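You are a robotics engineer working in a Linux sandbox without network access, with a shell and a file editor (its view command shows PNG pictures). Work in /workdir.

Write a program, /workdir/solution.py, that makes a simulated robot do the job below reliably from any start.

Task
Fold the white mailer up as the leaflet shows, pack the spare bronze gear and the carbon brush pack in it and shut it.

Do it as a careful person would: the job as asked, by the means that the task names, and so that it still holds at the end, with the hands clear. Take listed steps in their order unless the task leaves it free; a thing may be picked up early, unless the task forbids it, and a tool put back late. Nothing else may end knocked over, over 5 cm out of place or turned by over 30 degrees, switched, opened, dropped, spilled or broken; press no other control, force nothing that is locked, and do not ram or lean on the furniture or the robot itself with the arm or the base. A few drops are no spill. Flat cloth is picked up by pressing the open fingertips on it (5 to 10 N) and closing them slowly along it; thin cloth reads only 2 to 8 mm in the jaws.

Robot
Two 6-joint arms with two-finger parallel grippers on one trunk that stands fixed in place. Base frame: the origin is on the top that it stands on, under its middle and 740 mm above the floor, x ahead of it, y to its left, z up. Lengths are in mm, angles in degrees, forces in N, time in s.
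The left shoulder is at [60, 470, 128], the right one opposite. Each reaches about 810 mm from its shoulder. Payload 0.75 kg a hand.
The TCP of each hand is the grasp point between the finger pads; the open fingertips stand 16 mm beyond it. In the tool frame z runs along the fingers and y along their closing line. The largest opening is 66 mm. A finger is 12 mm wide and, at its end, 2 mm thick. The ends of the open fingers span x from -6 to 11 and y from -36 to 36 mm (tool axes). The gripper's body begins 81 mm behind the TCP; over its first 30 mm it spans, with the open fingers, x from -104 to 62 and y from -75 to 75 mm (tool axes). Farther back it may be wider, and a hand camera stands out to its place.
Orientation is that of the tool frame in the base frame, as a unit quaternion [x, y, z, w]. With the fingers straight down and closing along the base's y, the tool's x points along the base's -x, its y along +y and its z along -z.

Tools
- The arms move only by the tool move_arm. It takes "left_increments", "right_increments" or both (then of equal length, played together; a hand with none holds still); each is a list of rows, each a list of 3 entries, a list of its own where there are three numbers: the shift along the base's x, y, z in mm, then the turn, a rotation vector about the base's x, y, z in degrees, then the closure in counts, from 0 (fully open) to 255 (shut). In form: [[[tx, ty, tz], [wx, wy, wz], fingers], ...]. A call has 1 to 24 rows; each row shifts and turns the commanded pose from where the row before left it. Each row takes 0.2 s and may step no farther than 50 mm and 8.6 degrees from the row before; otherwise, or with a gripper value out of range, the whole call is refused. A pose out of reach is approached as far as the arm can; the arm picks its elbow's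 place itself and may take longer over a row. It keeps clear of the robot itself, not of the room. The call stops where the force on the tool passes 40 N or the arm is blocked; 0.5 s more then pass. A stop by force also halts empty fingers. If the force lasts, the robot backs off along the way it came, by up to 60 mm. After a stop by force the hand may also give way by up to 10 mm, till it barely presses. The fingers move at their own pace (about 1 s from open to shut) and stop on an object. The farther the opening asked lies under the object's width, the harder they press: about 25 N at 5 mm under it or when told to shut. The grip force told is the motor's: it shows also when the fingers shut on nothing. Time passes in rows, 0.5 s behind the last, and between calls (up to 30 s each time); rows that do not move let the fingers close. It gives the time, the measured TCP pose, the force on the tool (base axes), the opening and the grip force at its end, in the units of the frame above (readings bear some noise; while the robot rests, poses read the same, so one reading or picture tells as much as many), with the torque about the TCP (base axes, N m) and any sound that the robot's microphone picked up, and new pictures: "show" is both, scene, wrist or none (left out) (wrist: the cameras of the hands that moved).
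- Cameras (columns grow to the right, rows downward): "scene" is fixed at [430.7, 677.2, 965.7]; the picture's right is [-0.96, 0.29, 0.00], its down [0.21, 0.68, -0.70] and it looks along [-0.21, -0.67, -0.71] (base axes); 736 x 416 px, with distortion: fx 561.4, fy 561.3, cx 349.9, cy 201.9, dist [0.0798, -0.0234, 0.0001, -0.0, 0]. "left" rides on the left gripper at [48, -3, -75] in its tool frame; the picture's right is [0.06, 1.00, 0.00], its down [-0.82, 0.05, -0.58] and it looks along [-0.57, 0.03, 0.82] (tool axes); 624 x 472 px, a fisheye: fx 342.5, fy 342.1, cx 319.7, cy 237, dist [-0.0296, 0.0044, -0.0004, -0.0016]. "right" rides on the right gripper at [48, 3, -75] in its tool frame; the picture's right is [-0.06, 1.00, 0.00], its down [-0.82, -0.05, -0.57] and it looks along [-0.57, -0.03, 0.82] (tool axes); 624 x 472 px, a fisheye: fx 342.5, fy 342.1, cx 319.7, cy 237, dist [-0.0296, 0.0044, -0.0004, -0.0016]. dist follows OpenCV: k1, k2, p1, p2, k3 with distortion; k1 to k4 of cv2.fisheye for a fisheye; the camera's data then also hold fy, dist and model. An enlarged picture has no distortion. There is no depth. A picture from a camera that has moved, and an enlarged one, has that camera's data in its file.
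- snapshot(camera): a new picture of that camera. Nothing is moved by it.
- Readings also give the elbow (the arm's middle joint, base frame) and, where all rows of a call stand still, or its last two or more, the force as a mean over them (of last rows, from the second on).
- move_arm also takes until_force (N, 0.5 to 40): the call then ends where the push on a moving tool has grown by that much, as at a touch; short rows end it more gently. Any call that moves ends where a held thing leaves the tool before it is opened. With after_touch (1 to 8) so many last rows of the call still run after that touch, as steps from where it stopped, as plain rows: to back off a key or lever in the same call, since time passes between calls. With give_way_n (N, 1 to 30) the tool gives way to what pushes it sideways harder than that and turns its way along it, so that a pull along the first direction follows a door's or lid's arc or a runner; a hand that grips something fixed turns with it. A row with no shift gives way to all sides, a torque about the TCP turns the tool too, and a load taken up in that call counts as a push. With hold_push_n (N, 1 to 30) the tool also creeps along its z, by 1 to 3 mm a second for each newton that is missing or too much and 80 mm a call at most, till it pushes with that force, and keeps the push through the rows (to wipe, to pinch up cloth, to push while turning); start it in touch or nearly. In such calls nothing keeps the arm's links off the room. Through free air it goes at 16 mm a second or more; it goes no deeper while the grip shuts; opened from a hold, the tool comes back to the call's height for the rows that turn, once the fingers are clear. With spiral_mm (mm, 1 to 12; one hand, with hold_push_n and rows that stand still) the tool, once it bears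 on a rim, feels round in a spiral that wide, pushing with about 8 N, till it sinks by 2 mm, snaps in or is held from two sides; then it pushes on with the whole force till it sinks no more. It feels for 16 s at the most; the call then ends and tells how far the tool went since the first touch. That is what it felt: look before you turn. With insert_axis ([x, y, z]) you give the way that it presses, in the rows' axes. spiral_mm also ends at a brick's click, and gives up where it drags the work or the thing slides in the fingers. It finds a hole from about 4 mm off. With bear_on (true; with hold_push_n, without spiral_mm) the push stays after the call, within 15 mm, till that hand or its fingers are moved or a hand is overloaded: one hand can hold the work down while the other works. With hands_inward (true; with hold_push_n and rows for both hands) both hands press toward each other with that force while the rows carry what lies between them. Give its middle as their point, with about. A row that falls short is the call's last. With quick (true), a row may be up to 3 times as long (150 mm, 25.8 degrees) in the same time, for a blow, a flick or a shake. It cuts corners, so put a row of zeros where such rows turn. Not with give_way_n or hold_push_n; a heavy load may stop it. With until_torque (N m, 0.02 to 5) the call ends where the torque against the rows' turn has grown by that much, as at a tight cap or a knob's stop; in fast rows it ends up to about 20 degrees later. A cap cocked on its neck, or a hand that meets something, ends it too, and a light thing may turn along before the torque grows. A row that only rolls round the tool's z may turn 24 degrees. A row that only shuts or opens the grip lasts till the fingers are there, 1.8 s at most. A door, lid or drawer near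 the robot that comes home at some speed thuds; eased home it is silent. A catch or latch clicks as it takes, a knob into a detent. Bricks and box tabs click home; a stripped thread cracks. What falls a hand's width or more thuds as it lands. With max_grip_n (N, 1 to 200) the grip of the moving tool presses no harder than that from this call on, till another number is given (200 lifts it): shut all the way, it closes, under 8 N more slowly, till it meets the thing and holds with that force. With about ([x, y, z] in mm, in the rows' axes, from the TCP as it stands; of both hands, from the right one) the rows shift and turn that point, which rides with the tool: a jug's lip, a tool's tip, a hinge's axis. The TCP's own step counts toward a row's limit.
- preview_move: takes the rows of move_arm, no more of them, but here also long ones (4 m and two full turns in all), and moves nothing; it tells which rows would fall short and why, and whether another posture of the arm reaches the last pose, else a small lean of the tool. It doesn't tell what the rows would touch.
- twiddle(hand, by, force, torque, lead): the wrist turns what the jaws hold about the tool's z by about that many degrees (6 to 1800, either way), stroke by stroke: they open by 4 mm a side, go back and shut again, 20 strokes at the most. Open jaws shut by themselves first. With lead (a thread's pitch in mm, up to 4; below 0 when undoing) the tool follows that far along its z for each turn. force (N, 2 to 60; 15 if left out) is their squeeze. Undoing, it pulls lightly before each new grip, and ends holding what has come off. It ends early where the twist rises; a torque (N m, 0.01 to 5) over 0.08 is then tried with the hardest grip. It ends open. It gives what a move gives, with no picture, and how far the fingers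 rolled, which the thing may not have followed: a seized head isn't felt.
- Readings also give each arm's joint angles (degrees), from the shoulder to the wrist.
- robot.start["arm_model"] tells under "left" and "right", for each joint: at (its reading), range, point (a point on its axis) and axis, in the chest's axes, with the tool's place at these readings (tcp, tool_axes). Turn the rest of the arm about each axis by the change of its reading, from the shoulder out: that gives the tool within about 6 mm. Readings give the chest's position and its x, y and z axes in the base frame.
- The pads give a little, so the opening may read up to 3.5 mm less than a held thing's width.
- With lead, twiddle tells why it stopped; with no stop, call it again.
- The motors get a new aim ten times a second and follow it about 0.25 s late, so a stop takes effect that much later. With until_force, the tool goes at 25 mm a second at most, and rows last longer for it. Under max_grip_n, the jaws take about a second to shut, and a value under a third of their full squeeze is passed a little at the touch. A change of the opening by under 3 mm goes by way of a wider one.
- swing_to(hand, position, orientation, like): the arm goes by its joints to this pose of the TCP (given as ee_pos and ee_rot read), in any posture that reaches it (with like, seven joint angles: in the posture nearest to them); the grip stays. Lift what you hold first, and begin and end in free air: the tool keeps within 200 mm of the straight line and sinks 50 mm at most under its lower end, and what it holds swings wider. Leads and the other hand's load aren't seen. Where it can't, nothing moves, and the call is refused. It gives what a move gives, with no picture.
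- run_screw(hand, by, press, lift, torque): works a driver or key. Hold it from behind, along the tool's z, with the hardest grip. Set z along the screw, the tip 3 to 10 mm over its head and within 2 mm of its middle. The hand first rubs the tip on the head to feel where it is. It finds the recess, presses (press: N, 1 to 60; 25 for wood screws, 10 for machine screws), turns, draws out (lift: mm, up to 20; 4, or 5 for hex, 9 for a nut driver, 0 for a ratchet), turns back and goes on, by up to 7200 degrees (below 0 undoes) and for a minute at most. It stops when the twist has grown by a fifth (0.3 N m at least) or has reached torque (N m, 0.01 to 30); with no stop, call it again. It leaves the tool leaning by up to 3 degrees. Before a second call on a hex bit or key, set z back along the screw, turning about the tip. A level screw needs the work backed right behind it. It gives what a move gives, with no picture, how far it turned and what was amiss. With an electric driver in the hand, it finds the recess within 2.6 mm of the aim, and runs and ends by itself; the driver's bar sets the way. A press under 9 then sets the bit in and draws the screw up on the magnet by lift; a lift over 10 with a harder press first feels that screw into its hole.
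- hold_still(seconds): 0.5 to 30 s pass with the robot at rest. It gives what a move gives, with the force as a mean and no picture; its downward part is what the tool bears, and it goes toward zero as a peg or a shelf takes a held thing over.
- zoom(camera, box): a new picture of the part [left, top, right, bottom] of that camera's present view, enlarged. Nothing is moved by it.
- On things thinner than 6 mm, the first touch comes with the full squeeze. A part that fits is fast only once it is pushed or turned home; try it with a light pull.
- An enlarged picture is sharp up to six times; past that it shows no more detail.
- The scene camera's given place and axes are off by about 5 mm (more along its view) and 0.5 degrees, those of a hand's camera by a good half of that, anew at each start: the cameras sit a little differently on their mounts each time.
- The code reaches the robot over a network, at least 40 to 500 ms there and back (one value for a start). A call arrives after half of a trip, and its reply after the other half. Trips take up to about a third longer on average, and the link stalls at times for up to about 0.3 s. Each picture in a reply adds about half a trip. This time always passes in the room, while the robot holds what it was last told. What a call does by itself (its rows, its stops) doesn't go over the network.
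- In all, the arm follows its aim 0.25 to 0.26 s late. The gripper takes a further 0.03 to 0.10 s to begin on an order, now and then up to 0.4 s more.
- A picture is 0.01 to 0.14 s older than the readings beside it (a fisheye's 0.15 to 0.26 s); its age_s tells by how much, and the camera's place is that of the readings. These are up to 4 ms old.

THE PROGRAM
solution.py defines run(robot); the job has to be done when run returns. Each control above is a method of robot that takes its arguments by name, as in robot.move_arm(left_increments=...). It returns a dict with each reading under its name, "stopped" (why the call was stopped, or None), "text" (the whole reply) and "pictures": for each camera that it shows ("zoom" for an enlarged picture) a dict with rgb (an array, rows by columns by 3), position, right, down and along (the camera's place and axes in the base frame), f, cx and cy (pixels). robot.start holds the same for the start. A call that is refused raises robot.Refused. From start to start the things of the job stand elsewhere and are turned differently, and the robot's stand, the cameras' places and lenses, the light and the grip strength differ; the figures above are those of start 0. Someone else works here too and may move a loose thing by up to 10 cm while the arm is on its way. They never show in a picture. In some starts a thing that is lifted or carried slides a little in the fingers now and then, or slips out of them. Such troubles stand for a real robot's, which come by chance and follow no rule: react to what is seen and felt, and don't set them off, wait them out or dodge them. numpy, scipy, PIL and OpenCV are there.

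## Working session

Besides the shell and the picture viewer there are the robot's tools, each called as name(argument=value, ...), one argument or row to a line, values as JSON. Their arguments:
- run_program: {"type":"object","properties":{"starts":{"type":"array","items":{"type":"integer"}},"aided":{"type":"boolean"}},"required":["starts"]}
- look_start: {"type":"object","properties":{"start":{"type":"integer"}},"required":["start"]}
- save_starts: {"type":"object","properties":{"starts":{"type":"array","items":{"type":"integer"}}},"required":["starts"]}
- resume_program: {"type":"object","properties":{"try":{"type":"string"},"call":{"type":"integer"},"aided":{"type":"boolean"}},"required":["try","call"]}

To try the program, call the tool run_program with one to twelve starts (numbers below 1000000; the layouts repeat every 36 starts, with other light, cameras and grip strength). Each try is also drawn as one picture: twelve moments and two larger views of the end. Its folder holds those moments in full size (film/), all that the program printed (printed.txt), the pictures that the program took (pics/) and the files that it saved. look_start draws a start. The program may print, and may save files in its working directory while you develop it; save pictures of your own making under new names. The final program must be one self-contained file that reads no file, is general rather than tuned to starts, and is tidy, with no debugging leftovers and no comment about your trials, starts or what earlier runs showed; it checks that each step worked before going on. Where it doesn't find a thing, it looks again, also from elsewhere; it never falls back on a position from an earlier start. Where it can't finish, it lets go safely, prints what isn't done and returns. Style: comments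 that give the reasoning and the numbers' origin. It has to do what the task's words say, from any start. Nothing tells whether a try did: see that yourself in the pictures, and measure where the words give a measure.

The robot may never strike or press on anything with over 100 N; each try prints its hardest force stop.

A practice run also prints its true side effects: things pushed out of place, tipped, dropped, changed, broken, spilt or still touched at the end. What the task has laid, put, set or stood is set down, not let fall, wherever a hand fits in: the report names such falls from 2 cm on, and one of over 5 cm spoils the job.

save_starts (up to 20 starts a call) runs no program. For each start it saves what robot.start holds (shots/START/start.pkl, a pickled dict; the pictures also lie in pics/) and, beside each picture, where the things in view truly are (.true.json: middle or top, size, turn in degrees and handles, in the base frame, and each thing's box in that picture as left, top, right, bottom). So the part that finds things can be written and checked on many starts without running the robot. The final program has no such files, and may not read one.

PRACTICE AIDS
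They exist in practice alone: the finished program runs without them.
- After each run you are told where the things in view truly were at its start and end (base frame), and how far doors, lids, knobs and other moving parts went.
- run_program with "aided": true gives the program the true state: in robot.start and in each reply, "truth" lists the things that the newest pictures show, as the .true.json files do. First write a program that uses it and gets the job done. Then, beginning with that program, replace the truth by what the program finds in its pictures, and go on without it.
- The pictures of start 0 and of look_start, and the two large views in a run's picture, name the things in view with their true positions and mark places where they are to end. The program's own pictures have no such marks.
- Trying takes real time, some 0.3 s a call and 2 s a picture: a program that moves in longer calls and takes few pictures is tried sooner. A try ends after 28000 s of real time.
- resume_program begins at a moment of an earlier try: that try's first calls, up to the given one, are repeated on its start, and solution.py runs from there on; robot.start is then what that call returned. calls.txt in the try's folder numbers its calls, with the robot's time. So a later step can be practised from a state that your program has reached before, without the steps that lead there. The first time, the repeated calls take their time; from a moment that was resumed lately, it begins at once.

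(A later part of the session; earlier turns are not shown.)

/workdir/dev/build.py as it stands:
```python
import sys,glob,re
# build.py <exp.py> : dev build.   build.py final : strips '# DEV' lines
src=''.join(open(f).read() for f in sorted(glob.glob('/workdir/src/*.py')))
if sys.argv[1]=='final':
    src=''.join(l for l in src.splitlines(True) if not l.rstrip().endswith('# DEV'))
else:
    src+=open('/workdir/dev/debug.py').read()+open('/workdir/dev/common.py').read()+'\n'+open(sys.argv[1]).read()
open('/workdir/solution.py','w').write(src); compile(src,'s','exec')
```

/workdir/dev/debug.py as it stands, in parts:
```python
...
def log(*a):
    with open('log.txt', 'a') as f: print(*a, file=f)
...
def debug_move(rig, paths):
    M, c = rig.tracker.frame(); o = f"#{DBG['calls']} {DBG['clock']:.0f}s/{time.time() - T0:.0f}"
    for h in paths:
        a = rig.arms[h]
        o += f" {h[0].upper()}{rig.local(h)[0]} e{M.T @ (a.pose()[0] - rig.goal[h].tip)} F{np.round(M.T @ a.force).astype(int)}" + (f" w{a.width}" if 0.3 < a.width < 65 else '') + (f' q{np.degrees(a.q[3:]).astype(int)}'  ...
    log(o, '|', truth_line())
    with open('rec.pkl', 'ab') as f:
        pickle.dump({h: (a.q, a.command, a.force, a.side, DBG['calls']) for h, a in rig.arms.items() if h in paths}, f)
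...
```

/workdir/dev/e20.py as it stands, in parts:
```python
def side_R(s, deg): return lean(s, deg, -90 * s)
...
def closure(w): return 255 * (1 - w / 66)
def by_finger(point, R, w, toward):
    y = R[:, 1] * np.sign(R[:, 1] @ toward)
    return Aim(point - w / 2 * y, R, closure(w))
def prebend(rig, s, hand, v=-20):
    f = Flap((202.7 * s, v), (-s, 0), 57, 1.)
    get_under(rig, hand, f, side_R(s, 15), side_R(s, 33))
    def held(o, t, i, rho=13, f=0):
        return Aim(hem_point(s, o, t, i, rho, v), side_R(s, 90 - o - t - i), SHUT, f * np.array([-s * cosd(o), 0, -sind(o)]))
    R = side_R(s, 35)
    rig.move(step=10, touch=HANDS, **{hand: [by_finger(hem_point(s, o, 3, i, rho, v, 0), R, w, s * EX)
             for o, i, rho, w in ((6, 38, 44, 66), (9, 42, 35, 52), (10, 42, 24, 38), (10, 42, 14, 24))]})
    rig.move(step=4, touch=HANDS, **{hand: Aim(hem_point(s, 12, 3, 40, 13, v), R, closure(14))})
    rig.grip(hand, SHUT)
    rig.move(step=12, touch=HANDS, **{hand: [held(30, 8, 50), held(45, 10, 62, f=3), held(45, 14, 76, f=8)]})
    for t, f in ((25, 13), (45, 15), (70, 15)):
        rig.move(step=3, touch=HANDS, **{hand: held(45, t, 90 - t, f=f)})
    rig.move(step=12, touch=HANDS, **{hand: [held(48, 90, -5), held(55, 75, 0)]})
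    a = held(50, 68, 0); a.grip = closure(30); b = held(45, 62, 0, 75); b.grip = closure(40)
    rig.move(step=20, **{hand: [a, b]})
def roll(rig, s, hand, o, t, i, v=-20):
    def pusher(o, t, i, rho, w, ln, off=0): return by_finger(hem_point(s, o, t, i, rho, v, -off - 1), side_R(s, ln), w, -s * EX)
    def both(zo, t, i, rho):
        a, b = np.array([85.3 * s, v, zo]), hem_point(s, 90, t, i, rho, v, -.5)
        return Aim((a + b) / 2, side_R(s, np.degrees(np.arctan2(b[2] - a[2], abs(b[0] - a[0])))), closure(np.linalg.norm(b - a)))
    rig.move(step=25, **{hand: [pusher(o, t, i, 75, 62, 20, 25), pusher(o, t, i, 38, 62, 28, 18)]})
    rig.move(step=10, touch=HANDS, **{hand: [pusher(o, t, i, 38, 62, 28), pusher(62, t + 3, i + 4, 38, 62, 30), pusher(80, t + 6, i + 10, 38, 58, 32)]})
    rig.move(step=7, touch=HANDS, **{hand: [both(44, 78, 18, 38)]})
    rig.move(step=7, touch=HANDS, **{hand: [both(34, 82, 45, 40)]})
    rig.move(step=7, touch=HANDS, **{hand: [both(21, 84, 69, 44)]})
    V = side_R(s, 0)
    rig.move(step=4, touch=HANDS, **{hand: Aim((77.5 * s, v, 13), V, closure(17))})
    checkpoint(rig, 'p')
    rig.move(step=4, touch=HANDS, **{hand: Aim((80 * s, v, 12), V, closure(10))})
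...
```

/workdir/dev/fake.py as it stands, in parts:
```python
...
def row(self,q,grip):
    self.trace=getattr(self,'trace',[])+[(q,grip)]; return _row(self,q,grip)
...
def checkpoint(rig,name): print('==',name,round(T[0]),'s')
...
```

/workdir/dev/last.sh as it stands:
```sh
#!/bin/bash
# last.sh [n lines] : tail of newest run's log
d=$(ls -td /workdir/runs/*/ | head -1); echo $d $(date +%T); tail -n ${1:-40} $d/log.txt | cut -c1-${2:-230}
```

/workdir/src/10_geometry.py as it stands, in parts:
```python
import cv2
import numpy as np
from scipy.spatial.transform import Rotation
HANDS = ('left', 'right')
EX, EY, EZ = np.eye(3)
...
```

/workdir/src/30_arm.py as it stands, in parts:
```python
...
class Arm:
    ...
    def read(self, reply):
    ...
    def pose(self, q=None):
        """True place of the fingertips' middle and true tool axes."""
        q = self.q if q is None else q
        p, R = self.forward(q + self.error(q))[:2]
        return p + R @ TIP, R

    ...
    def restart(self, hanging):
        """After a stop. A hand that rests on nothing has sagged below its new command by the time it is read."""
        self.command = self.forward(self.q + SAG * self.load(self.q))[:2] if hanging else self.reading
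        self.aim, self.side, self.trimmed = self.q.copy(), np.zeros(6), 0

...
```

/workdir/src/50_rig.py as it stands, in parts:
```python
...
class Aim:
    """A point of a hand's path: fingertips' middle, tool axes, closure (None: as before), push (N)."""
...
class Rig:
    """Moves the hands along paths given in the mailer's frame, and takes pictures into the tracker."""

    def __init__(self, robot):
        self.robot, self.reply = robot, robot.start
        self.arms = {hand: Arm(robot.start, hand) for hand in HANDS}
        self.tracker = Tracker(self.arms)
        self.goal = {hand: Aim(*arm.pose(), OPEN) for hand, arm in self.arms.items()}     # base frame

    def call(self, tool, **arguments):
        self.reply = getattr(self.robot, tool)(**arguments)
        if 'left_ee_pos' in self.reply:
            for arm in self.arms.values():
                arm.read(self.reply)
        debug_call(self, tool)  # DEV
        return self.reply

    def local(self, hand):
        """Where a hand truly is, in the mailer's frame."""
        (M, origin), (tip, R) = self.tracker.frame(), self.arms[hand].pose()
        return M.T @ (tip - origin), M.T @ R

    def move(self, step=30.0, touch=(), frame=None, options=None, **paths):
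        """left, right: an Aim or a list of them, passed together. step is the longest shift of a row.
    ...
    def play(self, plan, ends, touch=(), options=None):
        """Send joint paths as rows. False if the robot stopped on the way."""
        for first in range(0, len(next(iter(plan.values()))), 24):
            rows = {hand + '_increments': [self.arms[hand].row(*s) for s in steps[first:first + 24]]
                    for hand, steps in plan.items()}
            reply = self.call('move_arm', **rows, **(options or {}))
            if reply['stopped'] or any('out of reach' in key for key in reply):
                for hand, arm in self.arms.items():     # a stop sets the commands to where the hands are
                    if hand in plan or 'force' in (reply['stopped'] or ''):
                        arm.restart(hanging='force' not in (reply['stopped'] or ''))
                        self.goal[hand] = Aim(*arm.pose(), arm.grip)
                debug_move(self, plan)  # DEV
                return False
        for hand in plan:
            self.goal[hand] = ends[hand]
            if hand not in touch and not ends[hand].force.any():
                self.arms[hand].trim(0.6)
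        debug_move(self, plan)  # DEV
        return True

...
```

```bash
cd /workdir; python3 - <<'E'
s=open('/workdir/src/50_rig.py').read()
a=s.index("        for first in range(0, len(next(iter(plan.values()))), 24):"); b=s.index("        for hand in plan:\n            self.goal[hand] = ends[hand]")
new='''        first, count = 0, len(next(iter(plan.values())))
        while first < count:
            rows = {hand + '_increments': [self.arms[hand].row(*s) for s in steps[first:first + 24]]
                    for hand, steps in plan.items()}
            reply = self.call('move_arm', **rows, **(options or {}))
            why = reply['stopped'] or ''
            if 'held thing' in why and not self.carrying:
                # Card that gives way between the jaws looks like a lost load to the robot: go on from that row.
                first += int(re.search(r'stopped in row (\\d+)', reply['text']).group(1))
                for hand in plan:
                    self.arms[hand].restart(hanging=True)
                first = min(first, count - 1) if self.arms[hand].restarts < 4 else count
            elif why or any('out of reach' in key for key in reply):
                for hand, arm in self.arms.items():     # a stop sets the commands to where the hands are
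                    if hand in plan or 'force' in why:
                        arm.restart(hanging='force' not in why)
                        self.goal[hand] = Aim(*arm.pose(), arm.grip)
                debug_move(self, plan)  # DEV
                return False
            else:
                first += 24
'''
new=new.replace("                first = min(first, count - 1) if self.arms[hand].restarts < 4 else count\n","                stops += 1\n                first = min(first, count - 1) if stops < 4 else first\n").replace("first, count = 0, len","first, stops, count = 0, 0, len")
s=s[:a]+new+s[b:]
s=s.replace('''takes pictures into the tracker."""
''','''takes pictures into the tracker."""
    carrying = False
''')
open('/workdir/src/50_rig.py','w').write(s)
s=open('/workdir/src/10_geometry.py').read()
open('/workdir/src/10_geometry.py','w').write(s.replace('import cv2\n','import re\n\nimport cv2\n',1))
E
python3 dev/build.py dev/e20.py; python3 dev/fake.py | tail -1
```

```text
time 56
```

resume_program(
  try="012_start32",
  call=16,
  aided=true,
)

```text
start 32: the program ran to its end; ended at 70 s after 32 calls; force stops 0; side effects: spares box is still touched; picture: runs/046_start32/film.png
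truly, at the start (base frame, mm): white mailer middle [247.0, 25.0, 2.0], turned 93.0 degrees; spare bronze gear middle [277.0, -340.0, 8.0], turned -72.0 degrees; white mailer inside top [243.0, 25.0, 3.0], turned 93.0 degrees; carbon brush pack middle [60.0, -215.0, 9.0], turned 138.0 degrees; white mailer front wall middle [325.0, 29.0, 2.0], turned to 0.0 degrees (shut 90.0, open 0.0); white mailer left front ear middle [329.0, -72.0, 2.0], turned to -0.0 degrees (shut 90.0, open 0.0); white mailer left outer wall middle [253.0, -87.0, 2.0], turned to -0.0 degrees (shut 90.0, open 0.0); white mailer left wall top middle [254.0, -119.0, 2.0], turned to -0.0 degrees (shut 90.0, open 0.0); white mailer back wall middle [169.0, 22.0, 2.0], turned to -0.0 degrees (shut 90.0, open 0.0); white mailer left back ear middle [176.0, -79.0, 2.0], turned to 0.0 degrees (shut 90.0, open 0.0); white mailer left inner wall middle [256.0, -151.0, 2.0], turned to -0.0 degrees (shut 90.0, open 0.0); white mailer right front ear middle [319.0, 130.0, 2.0], turned to -0.0 degrees (shut 90.0, open 0.0); white mailer right outer wall middle [242.0, 138.0, 2.0], turned to -0.0 degrees (shut 90.0, open 0.0); white mailer right back ear middle [166.0, 123.0, 2.0], turned to 0.0 degrees (shut 90.0, open 0.0); white mailer right wall top middle [240.0, 170.0, 2.0], turned to -0.0 degrees (shut 90.0, open 0.0); white mailer lid middle [93.0, 18.0, 2.0], turned to -0.0 degrees (shut 90.0, open 0.0)
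truly, at the end (base frame, mm): white mailer middle [248.0, 26.0, 2.0], turned 93.0 degrees; spare bronze gear middle [277.0, -340.0, 8.0], turned -72.0 degrees; white mailer inside top [244.0, 26.0, 3.0], turned 93.0 degrees; carbon brush pack middle [60.0, -215.0, 9.0], turned 138.0 degrees; white mailer right outer wall middle [242.0, 138.0, 2.0], turned to 0.1 degrees (shut 90.0, open 0.0); white mailer right front ear middle [319.0, 131.0, 2.0], turned to 0.1 degrees (shut 90.0, open 0.0); white mailer left inner wall middle [254.0, -99.0, 57.0], turned to 4.2 degrees (shut 90.0, open 0.0); white mailer right wall top middle [240.0, 170.0, 2.0], turned to -0.0 degrees (shut 90.0, open 0.0); white mailer front wall middle [325.0, 30.0, 2.0], turned to 0.1 degrees (shut 90.0, open 0.0); white mailer right back ear middle [166.0, 123.0, 2.0], turned to 0.0 degrees (shut 90.0, open 0.0); white mailer left wall top middle [255.0, -110.0, 27.0], turned to 83.5 degrees (shut 90.0, open 0.0); white mailer right inner wall middle [239.0, 202.0, 2.0], turned to -0.0 degrees (shut 90.0, open 0.0); white mailer left outer wall middle [253.0, -84.0, 13.0], turned to 22.4 degrees (shut 90.0, open 0.0); white mailer back wall middle [170.0, 22.0, 2.0], turned to 0.0 degrees (shut 90.0, open 0.0); white mailer left front ear middle [329.0, -71.0, 2.0], turned to 0.0 degrees (shut 90.0, open 0.0); white mailer left back ear middle [177.0, -79.0, 2.0], turned to 0.0 degrees (shut 90.0, open 0.0)
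truly, parts that move: white mailer front wall turns from 90 (shut) to 0 (open) degrees: 0 at the start, 0 to 0.1 on the way, 0.1 at the end; white mailer left front ear turns from 90 (shut) to 0 (open) degrees: -0 at the start, -0 to -0 on the way, 0 at the end; white mailer left outer wall turns from 90 (shut) to 0 (open) degrees: -0 at the start, -0.1 to 52.2 on the way, 22.4 at the end; white mailer left wall top turns from 90 (shut) to 0 (open) degrees: -0 at the start, -0 to 146.8 on the way, 83.5 at the end; white mailer back wall turns from 90 (shut) to 0 (open) degrees: -0 at the start, -0 to -0 on the way, 0 at the end; white mailer left back ear turns from 90 (shut) to 0 (open) degrees: 0 at the start, 0 to 0 on the way, 0 at the end; white mailer left inner wall turns from 90 (shut) to 0 (open) degrees: -0 at the start, -24.8 to 63.1 on the way, 4.2 at the end; white mailer right front ear turns from 90 (shut) to 0 (open) degrees: -0 at the start, -0 to 0.1 on the way, 0.1 at the end
```

```bash
cd /workdir; dev/last.sh 50 | cut -c1-140
```

```text
/workdir/runs/046_start32/ 13:25:19
#17 24s/29 R[-176.4  -19.9   46.9] e[-1.3  0.1 -1.7] F[-7  8 -1] L[ 62.2 -14.2  38.7] e[ 0.2  0.8 -1.3] F[7 5 2] | M(247,25,2) y93 t0
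#18 25s/30 L[ 63.3 -14.3  16.6] e[ 1.3  0.7 -1.4] F[0 0 4] | M(247,25,2) y93 t0
#19 27s/33 L[ 64.  -14.3   2. ] e[ 2.   0.7 -1. ] F[ 1  1 18] | M(247,25,2) y93 t0
#20 28s/35 R[-174.1  -19.7   19.7] e[-0.3  0.3 -0.9] F[ 0 -2  5] | M(247,25,2) y93 t0
#21 match right 45/60 ok (250.9,28.4) y92.5 sd[1.4 1.5]  | M(247,25,2) y93 t0
#22 30s/41 R[-173.1  -19.9    8.8] e[0.7 0.1 1.7] F[ 1  0 13] | M(247,25,2) y93 t0
#23 31s/44 R[-172.3  -20.3    8.3] e[-5.4 -0.3  0.5] F[-17  12  11] | M(247,25,2) y93 t0
#24 33s/48 R[-172.   -20.7   13. ] e[-5.2 -0.7 -2.8] F[-4  0 -9] | M(248,25,2) y93 t0 o-=2
#25 35s/53 R[-141.6  -21.1   59.7] e[-0.2 -1.1  1.1] F[-14   4  10] | M(248,26,2) y93 t0 t-=2 i-=61
#26 38s/57 R[-182.8  -19.    24. ] e[1.  1.  0.1] F[ 0 -1  5] | M(248,26,2) y93 t0 i-=28
#27 40s/61 R[-159.5  -20.5   46.1] e[ 0.1 -0.5  2. ] F[ 1 -1 -8] | M(248,26,2) y93 t0 o-=4 t-=2 i-=31
#28 42s/66 R[-148.4  -20.9   29.3] e[-1.9 -0.9 -1.3] F[-2 -2  6] w24.3 | M(248,26,2) y93 t0 o-=3 t-=8 i-=53
#29 43s/69 R[-155.2  -21.6   25. ] e[-1.2 -1.6 -0.9] F[ 3 -4 -2] w14.4 | M(248,26,2) y93 t0 o-=6 t-=6 i-=40
#30 44s/71 R[-157.2  -21.8   24.3] e[-3.1 -1.8 -1.7] F[ 2 -4  0] w1.9 | M(248,26,2) y93 t0 o-=9 t-=6 i-=41
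#31 47s/77 R[-116.9  -20.6   54.8] e[ 1.7 -0.6 -2.8] F[-24   6   8] w1.9 | M(248,26,2) y93 t0 o-=41 t-=32 i-=63
#32 48s/80 R[-112.2  -20.7   49.5] e[ 5.2 -0.7 -8.6] F[-27   5   9] w2.2 | M(248,26,2) y93 t0 o-=37 t-=95 i-=5
#33 49s/82 R[-109.5  -20.5   48.9] e[ 5.6 -0.5 -9.6] F[-28   4  10] w2.2 | M(248,26,2) y93 t0 o-=38 t-=115 i-=-15
#34 50s/83 R[-106.5  -20.4   49.7] e[ 5.7 -0.4 -8.2] F[-31   4  12] w2.6 | M(248,26,2) y93 t0 o-=41 t-=123 i-=-25
#35 52s/87 R[-103.6  -20.6   63.3] e[ 0.2 -0.6 -0.9] F[ 26 -12  -2] w1.9 | M(248,26,2) y93 t0 o-=52 t-=70 i-=8
#36 53s/90 R[-100.4  -20.4  120. ] e[ 0.  -0.4 -0.8] F[ 7 -3 -4] w40.3 | M(248,26,2) y93 t0 o-=22 t-=62 i-=4
== checkpoint a call 36
#37 56s/96 R[-187.2  -19.3   53. ] e[-0.2  0.7  0.2] F[0 0 5] w62.4 | M(248,26,2) y93 t0 o-=22 t-=62 i-=4
#38 59s/103 R[-76.7 -21.7  62.7] e[ 0.2 -1.7  1.6] F[-8  6  2] w58.2 | M(248,26,2) y93 t0 o-=32 t-=111 i-=19
#39 60s/107 R[-63.  -21.4  53.1] e[-1.  -1.4  1.7] F[-10   6   1] w49.3 | M(248,26,2) y93 t0 o-=33 t-=115 i-=22
#40 62s/110 R[-65.2 -21.9  38.5] e[-0.8 -1.9  2.5] F[-12   7   1] w42.2 | M(248,26,2) y93 t0 o-=25 t-=122 i-=25
#41 63s/113 R[-70.7 -21.7  23.3] e[-0.6 -1.7  1.9] F[-11   5   2] w30.4 | M(248,26,2) y93 t0 o-=20 t-=137 i-=26
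#42 64s/115 R[-77.6 -20.6  14. ] e[-0.1 -0.6  1. ] F[ 0 -2  4] w17.3 | M(248,26,2) y93 t0 o-=14 t-=145 i-=27
== checkpoint p call 42
#43 65s/118 R[-78.3 -20.8  14.2] e[ 1.7 -0.8  2.2] F[12 -6 -3] w10.2 | M(248,26,2) y93 t0 o-=17 t-=146 i-=26
== checkpoint b call 43
#44 67s/122 R[-78.3 -20.7  14.5] e[ 1.7 -0.7  2.5] F[-3  3 -1] w27.2 | M(248,26,2) y93 t0 o-=10 t-=147 i-=24
#45 69s/127 R[-139.5  -21.3  111.2] e[ 0.5 -1.3  1.2] F[ 9 -8  1] | M(248,26,2) y93 t0 o-=22 t-=84 i-=4
#47 see zoom | M(248,26,2) y93 t0 o-=22 t-=84 i-=4
#48 see right | M(248,26,2) y93 t0 o-=22 t-=84 i-=4
== checkpoint c call 48
```

```bash
cd /workdir; python3 - <<'E'
s=open('dev/e20.py').read()
s=s.replace("[held(30, 8, 50), held(45, 10, 62, f=3), held(45, 14, 76, f=8)]})","[held(35, 5, 40), held(65, 5, 35), held(96, 5, 28)]})\n    rig.move(step=12, touch=HANDS, **{hand: [held(65, 8, 55), held(45, 12, 70, f=3), held(45, 14, 76, f=8)]})")
s=s.replace("((25, 13), (45, 15), (70, 15))","((25, 13), (50, 15))")
a=s.index("    rig.move(step=25, **{hand: [pusher"); b=s.index("    rig.move(step=7, touch=HANDS, **{hand: [both(34")
s=s[:a]+'''    def outer(u, z, w, ln): return by_finger(np.array([s * u, v, z]), side_R(s, ln), w, s * EX)
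    rig.move(step=25, **{hand: [pusher(o, t, i, 75, 62, 20, 25), outer(185, 45, 62, 33)]})
    rig.move(step=10, touch=HANDS, **{hand: [outer(160, 45, 62, 33), outer(118, 44, 49, 33)]})
    rig.move(step=10, touch=HANDS, **{hand: [outer(100, 44, 47, 33), outer(85.3, 44, 47, 31)]})
    rig.move(step=7, touch=HANDS, **{hand: [both(42, 82, 18, 36)]})
'''+s[b:]
open('dev/e20.py','w').write(s)
E
python3 dev/build.py dev/e20.py; python3 dev/fake.py | tail -8
```

```text
Traceback (most recent call last):
  File "<string>", line 875, in run
  File "<string>", line 947, in run
  File "<string>", line 918, in prebend
  File "<string>", line 635, in move
Trouble: the right hand cannot reach [275. -39.  76.]
```

resume_program(
  try="012_start32",
  call=16,
  aided=true,
)

```text
start 32: the program ran to its end; ended at 44 s after 14 calls; force stops 0; side effects: spares box is still touched; spares box left inner is still touched; picture: runs/047_start32/film.png
truly, at the start (base frame, mm): white mailer middle [247.0, 25.0, 2.0], turned 93.0 degrees; spare bronze gear middle [277.0, -340.0, 8.0], turned -72.0 degrees; white mailer inside top [243.0, 25.0, 3.0], turned 93.0 degrees; carbon brush pack middle [60.0, -215.0, 9.0], turned 138.0 degrees; white mailer front wall middle [325.0, 29.0, 2.0], turned to 0.0 degrees (shut 90.0, open 0.0); white mailer left front ear middle [329.0, -72.0, 2.0], turned to -0.0 degrees (shut 90.0, open 0.0); white mailer left outer wall middle [253.0, -87.0, 2.0], turned to -0.0 degrees (shut 90.0, open 0.0); white mailer left wall top middle [254.0, -119.0, 2.0], turned to -0.0 degrees (shut 90.0, open 0.0); white mailer back wall middle [169.0, 22.0, 2.0], turned to -0.0 degrees (shut 90.0, open 0.0); white mailer left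 back ear middle [176.0, -79.0, 2.0], turned to 0.0 degrees (shut 90.0, open 0.0); white mailer left inner wall middle [256.0, -151.0, 2.0], turned to -0.0 degrees (shut 90.0, open 0.0); white mailer right front ear middle [319.0, 130.0, 2.0], turned to -0.0 degrees (shut 90.0, open 0.0); white mailer right outer wall middle [242.0, 138.0, 2.0], turned to -0.0 degrees (shut 90.0, open 0.0); white mailer right back ear middle [166.0, 123.0, 2.0], turned to 0.0 degrees (shut 90.0, open 0.0); white mailer right wall top middle [240.0, 170.0, 2.0], turned to -0.0 degrees (shut 90.0, open 0.0); white mailer lid middle [93.0, 18.0, 2.0], turned to -0.0 degrees (shut 90.0, open 0.0)
truly, at the end (base frame, mm): white mailer middle [248.0, 26.0, 2.0], turned 93.0 degrees; spare bronze gear middle [277.0, -340.0, 8.0], turned -72.0 degrees; white mailer inside top [244.0, 25.0, 3.0], turned 93.0 degrees; carbon brush pack middle [60.0, -215.0, 9.0], turned 138.0 degrees; white mailer left inner wall middle [256.0, -137.0, 35.0], turned to 41.0 degrees (shut 90.0, open 0.0); white mailer left wall top middle [255.0, -118.0, 11.0], turned to 6.3 degrees (shut 90.0, open 0.0); white mailer right outer wall middle [242.0, 138.0, 2.0], turned to 0.1 degrees (shut 90.0, open 0.0); white mailer left outer wall middle [253.0, -86.0, 6.0], turned to 8.5 degrees (shut 90.0, open 0.0); white mailer right front ear middle [319.0, 131.0, 2.0], turned to 0.1 degrees (shut 90.0, open 0.0); white mailer right wall top middle [240.0, 170.0, 2.0], turned to -0.0 degrees (shut 90.0, open 0.0); white mailer left front ear middle [329.0, -72.0, 2.0], turned to -0.0 degrees (shut 90.0, open 0.0); white mailer front wall middle [325.0, 30.0, 2.0], turned to 0.1 degrees (shut 90.0, open 0.0); white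 mailer right back ear middle [166.0, 123.0, 2.0], turned to 0.0 degrees (shut 90.0, open 0.0); white mailer right inner wall middle [239.0, 202.0, 2.0], turned to -0.0 degrees (shut 90.0, open 0.0); white mailer back wall middle [170.0, 22.0, 2.0], turned to 0.0 degrees (shut 90.0, open 0.0); white mailer left back ear middle [176.0, -79.0, 2.0], turned to -0.0 degrees (shut 90.0, open 0.0)
truly, parts that move: white mailer front wall turns from 90 (shut) to 0 (open) degrees: 0 at the start, 0 to 0.1 on the way, 0.1 at the end; white mailer left front ear turns from 90 (shut) to 0 (open) degrees: -0 at the start, -0 to -0 on the way, -0 at the end; white mailer left outer wall turns from 90 (shut) to 0 (open) degrees: -0 at the start, -0.1 to 8.5 on the way, 8.5 at the end; white mailer left wall top turns from 90 (shut) to 0 (open) degrees: -0 at the start, -0 to 8.4 on the way, 6.3 at the end; white mailer back wall turns from 90 (shut) to 0 (open) degrees: -0 at the start, -0 to -0 on the way, 0 at the end; white mailer left back ear turns from 90 (shut) to 0 (open) degrees: 0 at the start, 0 to 0 on the way, -0 at the end; white mailer left inner wall turns from 90 (shut) to 0 (open) degrees: -0 at the start, -0 to 61.6 on the way, 41 at the end; white mailer right front ear turns from 90 (shut) to 0 (open) degrees: -0 at the start, -0 to 0.1 on the way, 0.1 at the end
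EXC
```

```bash
cd /workdir; dev/last.sh 50 | cut -c1-140 | tail -n +14
```

```text
#29 43s/46 R[-155.1  -21.5   26. ] e[-1.  -1.5  0.1] F[ 4 -4 -1] w14.4 | M(248,26,2) y93 t0 o-=6 t-=6 i-=43
#30 44s/48 R[-157.7  -22.    24.7] e[-3.6 -2.  -1.3] F[ 2 -4  0] w1.9 | M(248,26,2) y93 t0 o-=8 t-=6 i-=41
Traceback (most recent call last):
  File "solution.py", line 875, in run
    try: f(robot)
         ~^^^^^^^
  File "solution.py", line 947, in run
    prebend(rig, -1, 'right'); checkpoint(rig, 'a')
    ~~~~~~~^^^^^^^^^^^^^^^^^^
  File "solution.py", line 918, in prebend
    rig.move(step=12, touch=HANDS, **{hand: [held(35, 5, 40), held(65, 5, 35), held(96, 5, 28)]})
    ~~~~~~~~^^^^^^^^^^^^^^^^^^^^^^^^^^^^^^^^^^^^^^^^^^^^^^^^^^^^^^^^^^^^^^^^^^^^^^^^^^^^^^^^^^^^^
  File "solution.py", line 635, in move
    raise Trouble(f'the {hand} hand cannot reach {np.round(aim.tip)}')
<run_path>.Trouble: the right hand cannot reach [273. -38.  76.]
```

```bash
cd /workdir; sed -i 's/held(65, 5, 35), held(96, 5, 28)/held(65, 3, 25), held(96, 0, 10)/' dev/e20.py; python3 dev/build.py dev/e20.py; python3 dev/fake.py | tail -8
```

```text
#26  r jointstep -17
#31  r jointstep -19
== a 39 s
== p 52 s
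== b 53 s
== c 58 s
time 58
```

resume_program(
  try="047_start32",
  call=16,
  aided=true,
)

```text
start 32: the program ran to its end; ended at 76 s after 33 calls; force stops 0; side effects: spares box is still touched; picture: runs/048_start32/film.png
truly, at the start (base frame, mm): white mailer middle [247.0, 25.0, 2.0], turned 93.0 degrees; spare bronze gear middle [277.0, -340.0, 8.0], turned -72.0 degrees; white mailer inside top [243.0, 25.0, 3.0], turned 93.0 degrees; carbon brush pack middle [60.0, -215.0, 9.0], turned 138.0 degrees; white mailer front wall middle [325.0, 29.0, 2.0], turned to 0.0 degrees (shut 90.0, open 0.0); white mailer left front ear middle [329.0, -72.0, 2.0], turned to -0.0 degrees (shut 90.0, open 0.0); white mailer left outer wall middle [253.0, -87.0, 2.0], turned to -0.0 degrees (shut 90.0, open 0.0); white mailer left wall top middle [254.0, -119.0, 2.0], turned to -0.0 degrees (shut 90.0, open 0.0); white mailer back wall middle [169.0, 22.0, 2.0], turned to -0.0 degrees (shut 90.0, open 0.0); white mailer left back ear middle [176.0, -79.0, 2.0], turned to 0.0 degrees (shut 90.0, open 0.0); white mailer left inner wall middle [256.0, -151.0, 2.0], turned to -0.0 degrees (shut 90.0, open 0.0); white mailer right front ear middle [319.0, 130.0, 2.0], turned to -0.0 degrees (shut 90.0, open 0.0); white mailer right outer wall middle [242.0, 138.0, 2.0], turned to -0.0 degrees (shut 90.0, open 0.0); white mailer right back ear middle [166.0, 123.0, 2.0], turned to 0.0 degrees (shut 90.0, open 0.0); white mailer right wall top middle [240.0, 170.0, 2.0], turned to -0.0 degrees (shut 90.0, open 0.0); white mailer lid middle [93.0, 18.0, 2.0], turned to -0.0 degrees (shut 90.0, open 0.0)
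truly, at the end (base frame, mm): white mailer middle [248.0, 26.0, 2.0], turned 93.0 degrees; spare bronze gear middle [277.0, -340.0, 8.0], turned -72.0 degrees; white mailer inside top [244.0, 25.0, 3.0], turned 93.0 degrees; carbon brush pack middle [60.0, -215.0, 9.0], turned 138.0 degrees; white mailer right outer wall middle [242.0, 138.0, 2.0], turned to 0.3 degrees (shut 90.0, open 0.0); white mailer right front ear middle [319.0, 131.0, 2.0], turned to 0.1 degrees (shut 90.0, open 0.0); white mailer right wall top middle [240.0, 170.0, 2.0], turned to -0.0 degrees (shut 90.0, open 0.0); white mailer left inner wall middle [253.0, -70.0, 69.0], turned to 4.9 degrees (shut 90.0, open 0.0); white mailer left wall top middle [254.0, -93.0, 48.0], turned to 84.0 degrees (shut 90.0, open 0.0); white mailer front wall middle [325.0, 30.0, 2.0], turned to 0.1 degrees (shut 90.0, open 0.0); white mailer right back ear middle [166.0, 123.0, 2.0], turned to 0.1 degrees (shut 90.0, open 0.0); white mailer right inner wall middle [239.0, 202.0, 2.0], turned to -0.0 degrees (shut 90.0, open 0.0); white mailer left outer wall middle [253.0, -77.0, 23.0], turned to 48.6 degrees (shut 90.0, open 0.0); white mailer back wall middle [170.0, 22.0, 2.0], turned to 0.0 degrees (shut 90.0, open 0.0); white mailer left front ear middle [329.0, -71.0, 2.0], turned to 0.0 degrees (shut 90.0, open 0.0); white mailer left back ear middle [177.0, -79.0, 2.0], turned to 0.0 degrees (shut 90.0, open 0.0)
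truly, parts that move: white mailer front wall turns from 90 (shut) to 0 (open) degrees: 0 at the start, 0 to 0.1 on the way, 0.1 at the end; white mailer left front ear turns from 90 (shut) to 0 (open) degrees: -0 at the start, -0 to -0 on the way, 0 at the end; white mailer left outer wall turns from 90 (shut) to 0 (open) degrees: -0 at the start, -0.2 to 94.9 on the way, 48.6 at the end; white mailer left wall top turns from 90 (shut) to 0 (open) degrees: -0 at the start, -1.9 to 149.1 on the way, 84 at the end; white mailer back wall turns from 90 (shut) to 0 (open) degrees: -0 at the start, -0 to -0 on the way, 0 at the end; white mailer left back ear turns from 90 (shut) to 0 (open) degrees: 0 at the start, 0 to 0 on the way, 0 at the end; white mailer left inner wall turns from 90 (shut) to 0 (open) degrees: -0 at the start, -23.1 to 74.5 on the way, 4.9 at the end; white mailer right front ear turns from 90 (shut) to 0 (open) degrees: -0 at the start, -0 to 0.1 on the way, 0.1 at the end
```

```bash
cd /workdir; dev/last.sh 50 | cut -c1-140 | tail -n +14
```

```text
#29 43s/43 R[-155.9  -20.8   23.4] e[-1.9 -0.8 -2.6] F[ 6 -8 -3] w14.4 | M(248,26,2) y93 t0 o-=5 t-=5 i-=40
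#30 44s/45 R[-157.2  -20.5   22.5] e[-3.1 -0.5 -3.4] F[ 5 -6  0] w1.9 | M(248,26,2) y93 t0 o-=8 t-=5 i-=41
#31 47s/51 R[-72.8 -19.6  79.4] e[0.2 0.4 1. ] F[-15   8   0] w1.9 | M(248,26,2) y93 t0 o-=95 t-=-2 i-=14
#32 49s/56 R[-114.9  -19.6   57.7] e[3.7 0.4 0.2] F[-24   7  10] w1.9 | M(248,26,2) y93 t0 o-=47 t-=14 i-=74
#33 50s/58 R[-111.6  -19.7   57.5] e[ 5.8  0.3 -0.6] F[-27   4  16] w2.6 | M(248,26,2) y93 t0 o-=46 t-=35 i-=58
#34 51s/60 R[-106.8  -19.7   50.6] e[ 7.7  0.3 -7.9] F[-27   3  10] w2.6 | M(248,26,2) y93 t0 o-=43 t-=119 i-=-23
#35 53s/63 R[-102.1  -19.7   64.6] e[1.8 0.3 0.4] F[ 27 -11  -2] w1.9 | M(248,26,2) y93 t0 o-=55 t-=67 i-=8
#36 54s/67 R[-98.9 -19.7 119.7] e[ 1.5  0.3 -1. ] F[ 3 -1 -5] w40.3 | M(248,26,2) y93 t0 o-=45 t-=60 i-=5
== checkpoint a call 36
#37 57s/72 R[-159.7  -20.    63. ] e[-0.7 -0.   1.1] F[1 0 5] w62.4 | M(248,26,2) y93 t0 o-=45 t-=60 i-=5
#38 59s/76 R[-97.  -20.2  57. ] e[ 0.5 -0.2 -0.3] F[-8  6  1] w49.3 | M(248,26,2) y93 t0 o-=67 t-=80 i-=11
#39 61s/79 R[-67.  -21.6  56.4] e[-1.9 -1.6  0.3] F[-9  6  0] w47.4 | M(248,26,2) y93 t0 o-=87 t-=74 i-=10
#40 62s/82 R[-63.9 -21.3  50. ] e[-0.9 -1.3  0.9] F[-10   5   0] w47.4 | M(248,26,2) y93 t0 o-=89 t-=85 i-=14
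#41 63s/84 R[-64.8 -20.3  36.3] e[-0.5 -0.3  0.3] F[-10   6   1] w42.2 | M(248,26,2) y93 t0 o-=88 t-=102 i-=22
#42 64s/87 R[-69.5 -20.9  22.7] e[ 0.5 -0.9  1.2] F[-10   5   3] w30.4 | M(248,26,2) y93 t0 o-=89 t-=119 i-=29
#43 66s/91 R[-75.2 -21.2  22.1] e[ 2.3 -1.2  9.1] F[ 3 -2 17] w22.7 | M(248,26,2) y93 t0 o-=84 t-=144 i-=11
== checkpoint p call 43
#44 67s/93 R[-76.3 -20.9  21.8] e[ 3.7 -0.9  9.8] F[10 -5  4] w21.8 | M(248,26,2) y93 t0 o-=83 t-=149 i-=6
== checkpoint b call 44
#45 73s/103 R[-76.8 -21.   22. ] e[ 3.2 -1.  10. ] F[-2  1  0] w27.5 | M(248,26,2) y93 t0 o-=80 t-=140 i-=14
#46 76s/109 R[-139.5  -21.7  110.3] e[ 0.5 -1.7  0.3] F[ 9 -7  0] | M(248,26,2) y93 t0 o-=49 t-=84 i-=5
#48 see zoom | M(248,26,2) y93 t0 o-=49 t-=84 i-=5
#49 see right | M(248,26,2) y93 t0 o-=49 t-=84 i-=5
== checkpoint c call 49
```

```bash
cd /workdir
python3 - <<'E'
s=open('dev/e20.py').read()
a=s.index("    rig.move(step=12, touch=HANDS, **{hand: [held(65, 8, 55)"); b=s.index("    a = held(50, 68, 0)")
s=s[:a]+'''    checkpoint(rig, 'g')
    rig.move(step=12, touch=HANDS, **{hand: [held(60, 8, 55), held(35, 12, 85), held(26, 12, 100, f=3)]})
    rig.move(step=6, touch=HANDS, **{hand: held(26, 14, 98, f=7)})
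    def reach(): return np.linalg.norm((rig.local(hand)[0] - (83.3 * s, v, 1.5))[[0, 2]])
    r0 = reach()
    for f in (10, 11.5, 13, 14.5, 16, 17.5):
        rig.move(step=3, touch=HANDS, **{hand: held(26, 20, 92, f=f)}); log('   r', round(reach() - r0, 1))
        if reach() < r0 - 3: break
    rig.move(step=12, touch=HANDS, **{hand: [held(35, 75, 22), held(45, 55, 35)]})
'''+s[b:]
s=s.replace("a = held(50, 68, 0); a.grip = closure(30); b = held(45, 62, 0, 75)","a = held(45, 55, 35); a.grip = closure(30); b = held(45, 55, 30, 75)")
s=s.replace("[both(42, 82, 18, 36)]","[both(40, 70, 45, 36)]").replace("[both(34, 82, 45, 40)]","[both(30, 78, 58, 40)]").replace("[both(21, 84, 69, 44)]","[both(17, 86, 72, 47)]")
open('dev/e20.py','w').write(s)
E
python3 dev/build.py dev/e20.py; python3 dev/fake.py | tail -12
```

```text
33 33s/1 R[-118.    -6.6   34.1] e[13.  13.4 -5.9] F[ 8 -8 -2] | M(247,25,2) y93 t0
#34 34s/1 R[-112.    -0.7   32.1] e[18.5 19.3 -8.4] F[ 8 -8 -2] | M(247,25,2) y93 t0
   r -5.6
#35 35s/1 R[-113.9  -20.    58.4] e[-0.  0.  0.] F[ 8 -8 -2] | M(247,25,2) y93 t0
Traceback (most recent call last):
  File "<string>", line 875, in run
  File "<string>", line 952, in run
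  File "<string>", line 929, in prebend
  File "<string>", line 635, in move
Trouble: the right hand cannot reach [277. -76.  70.]
```

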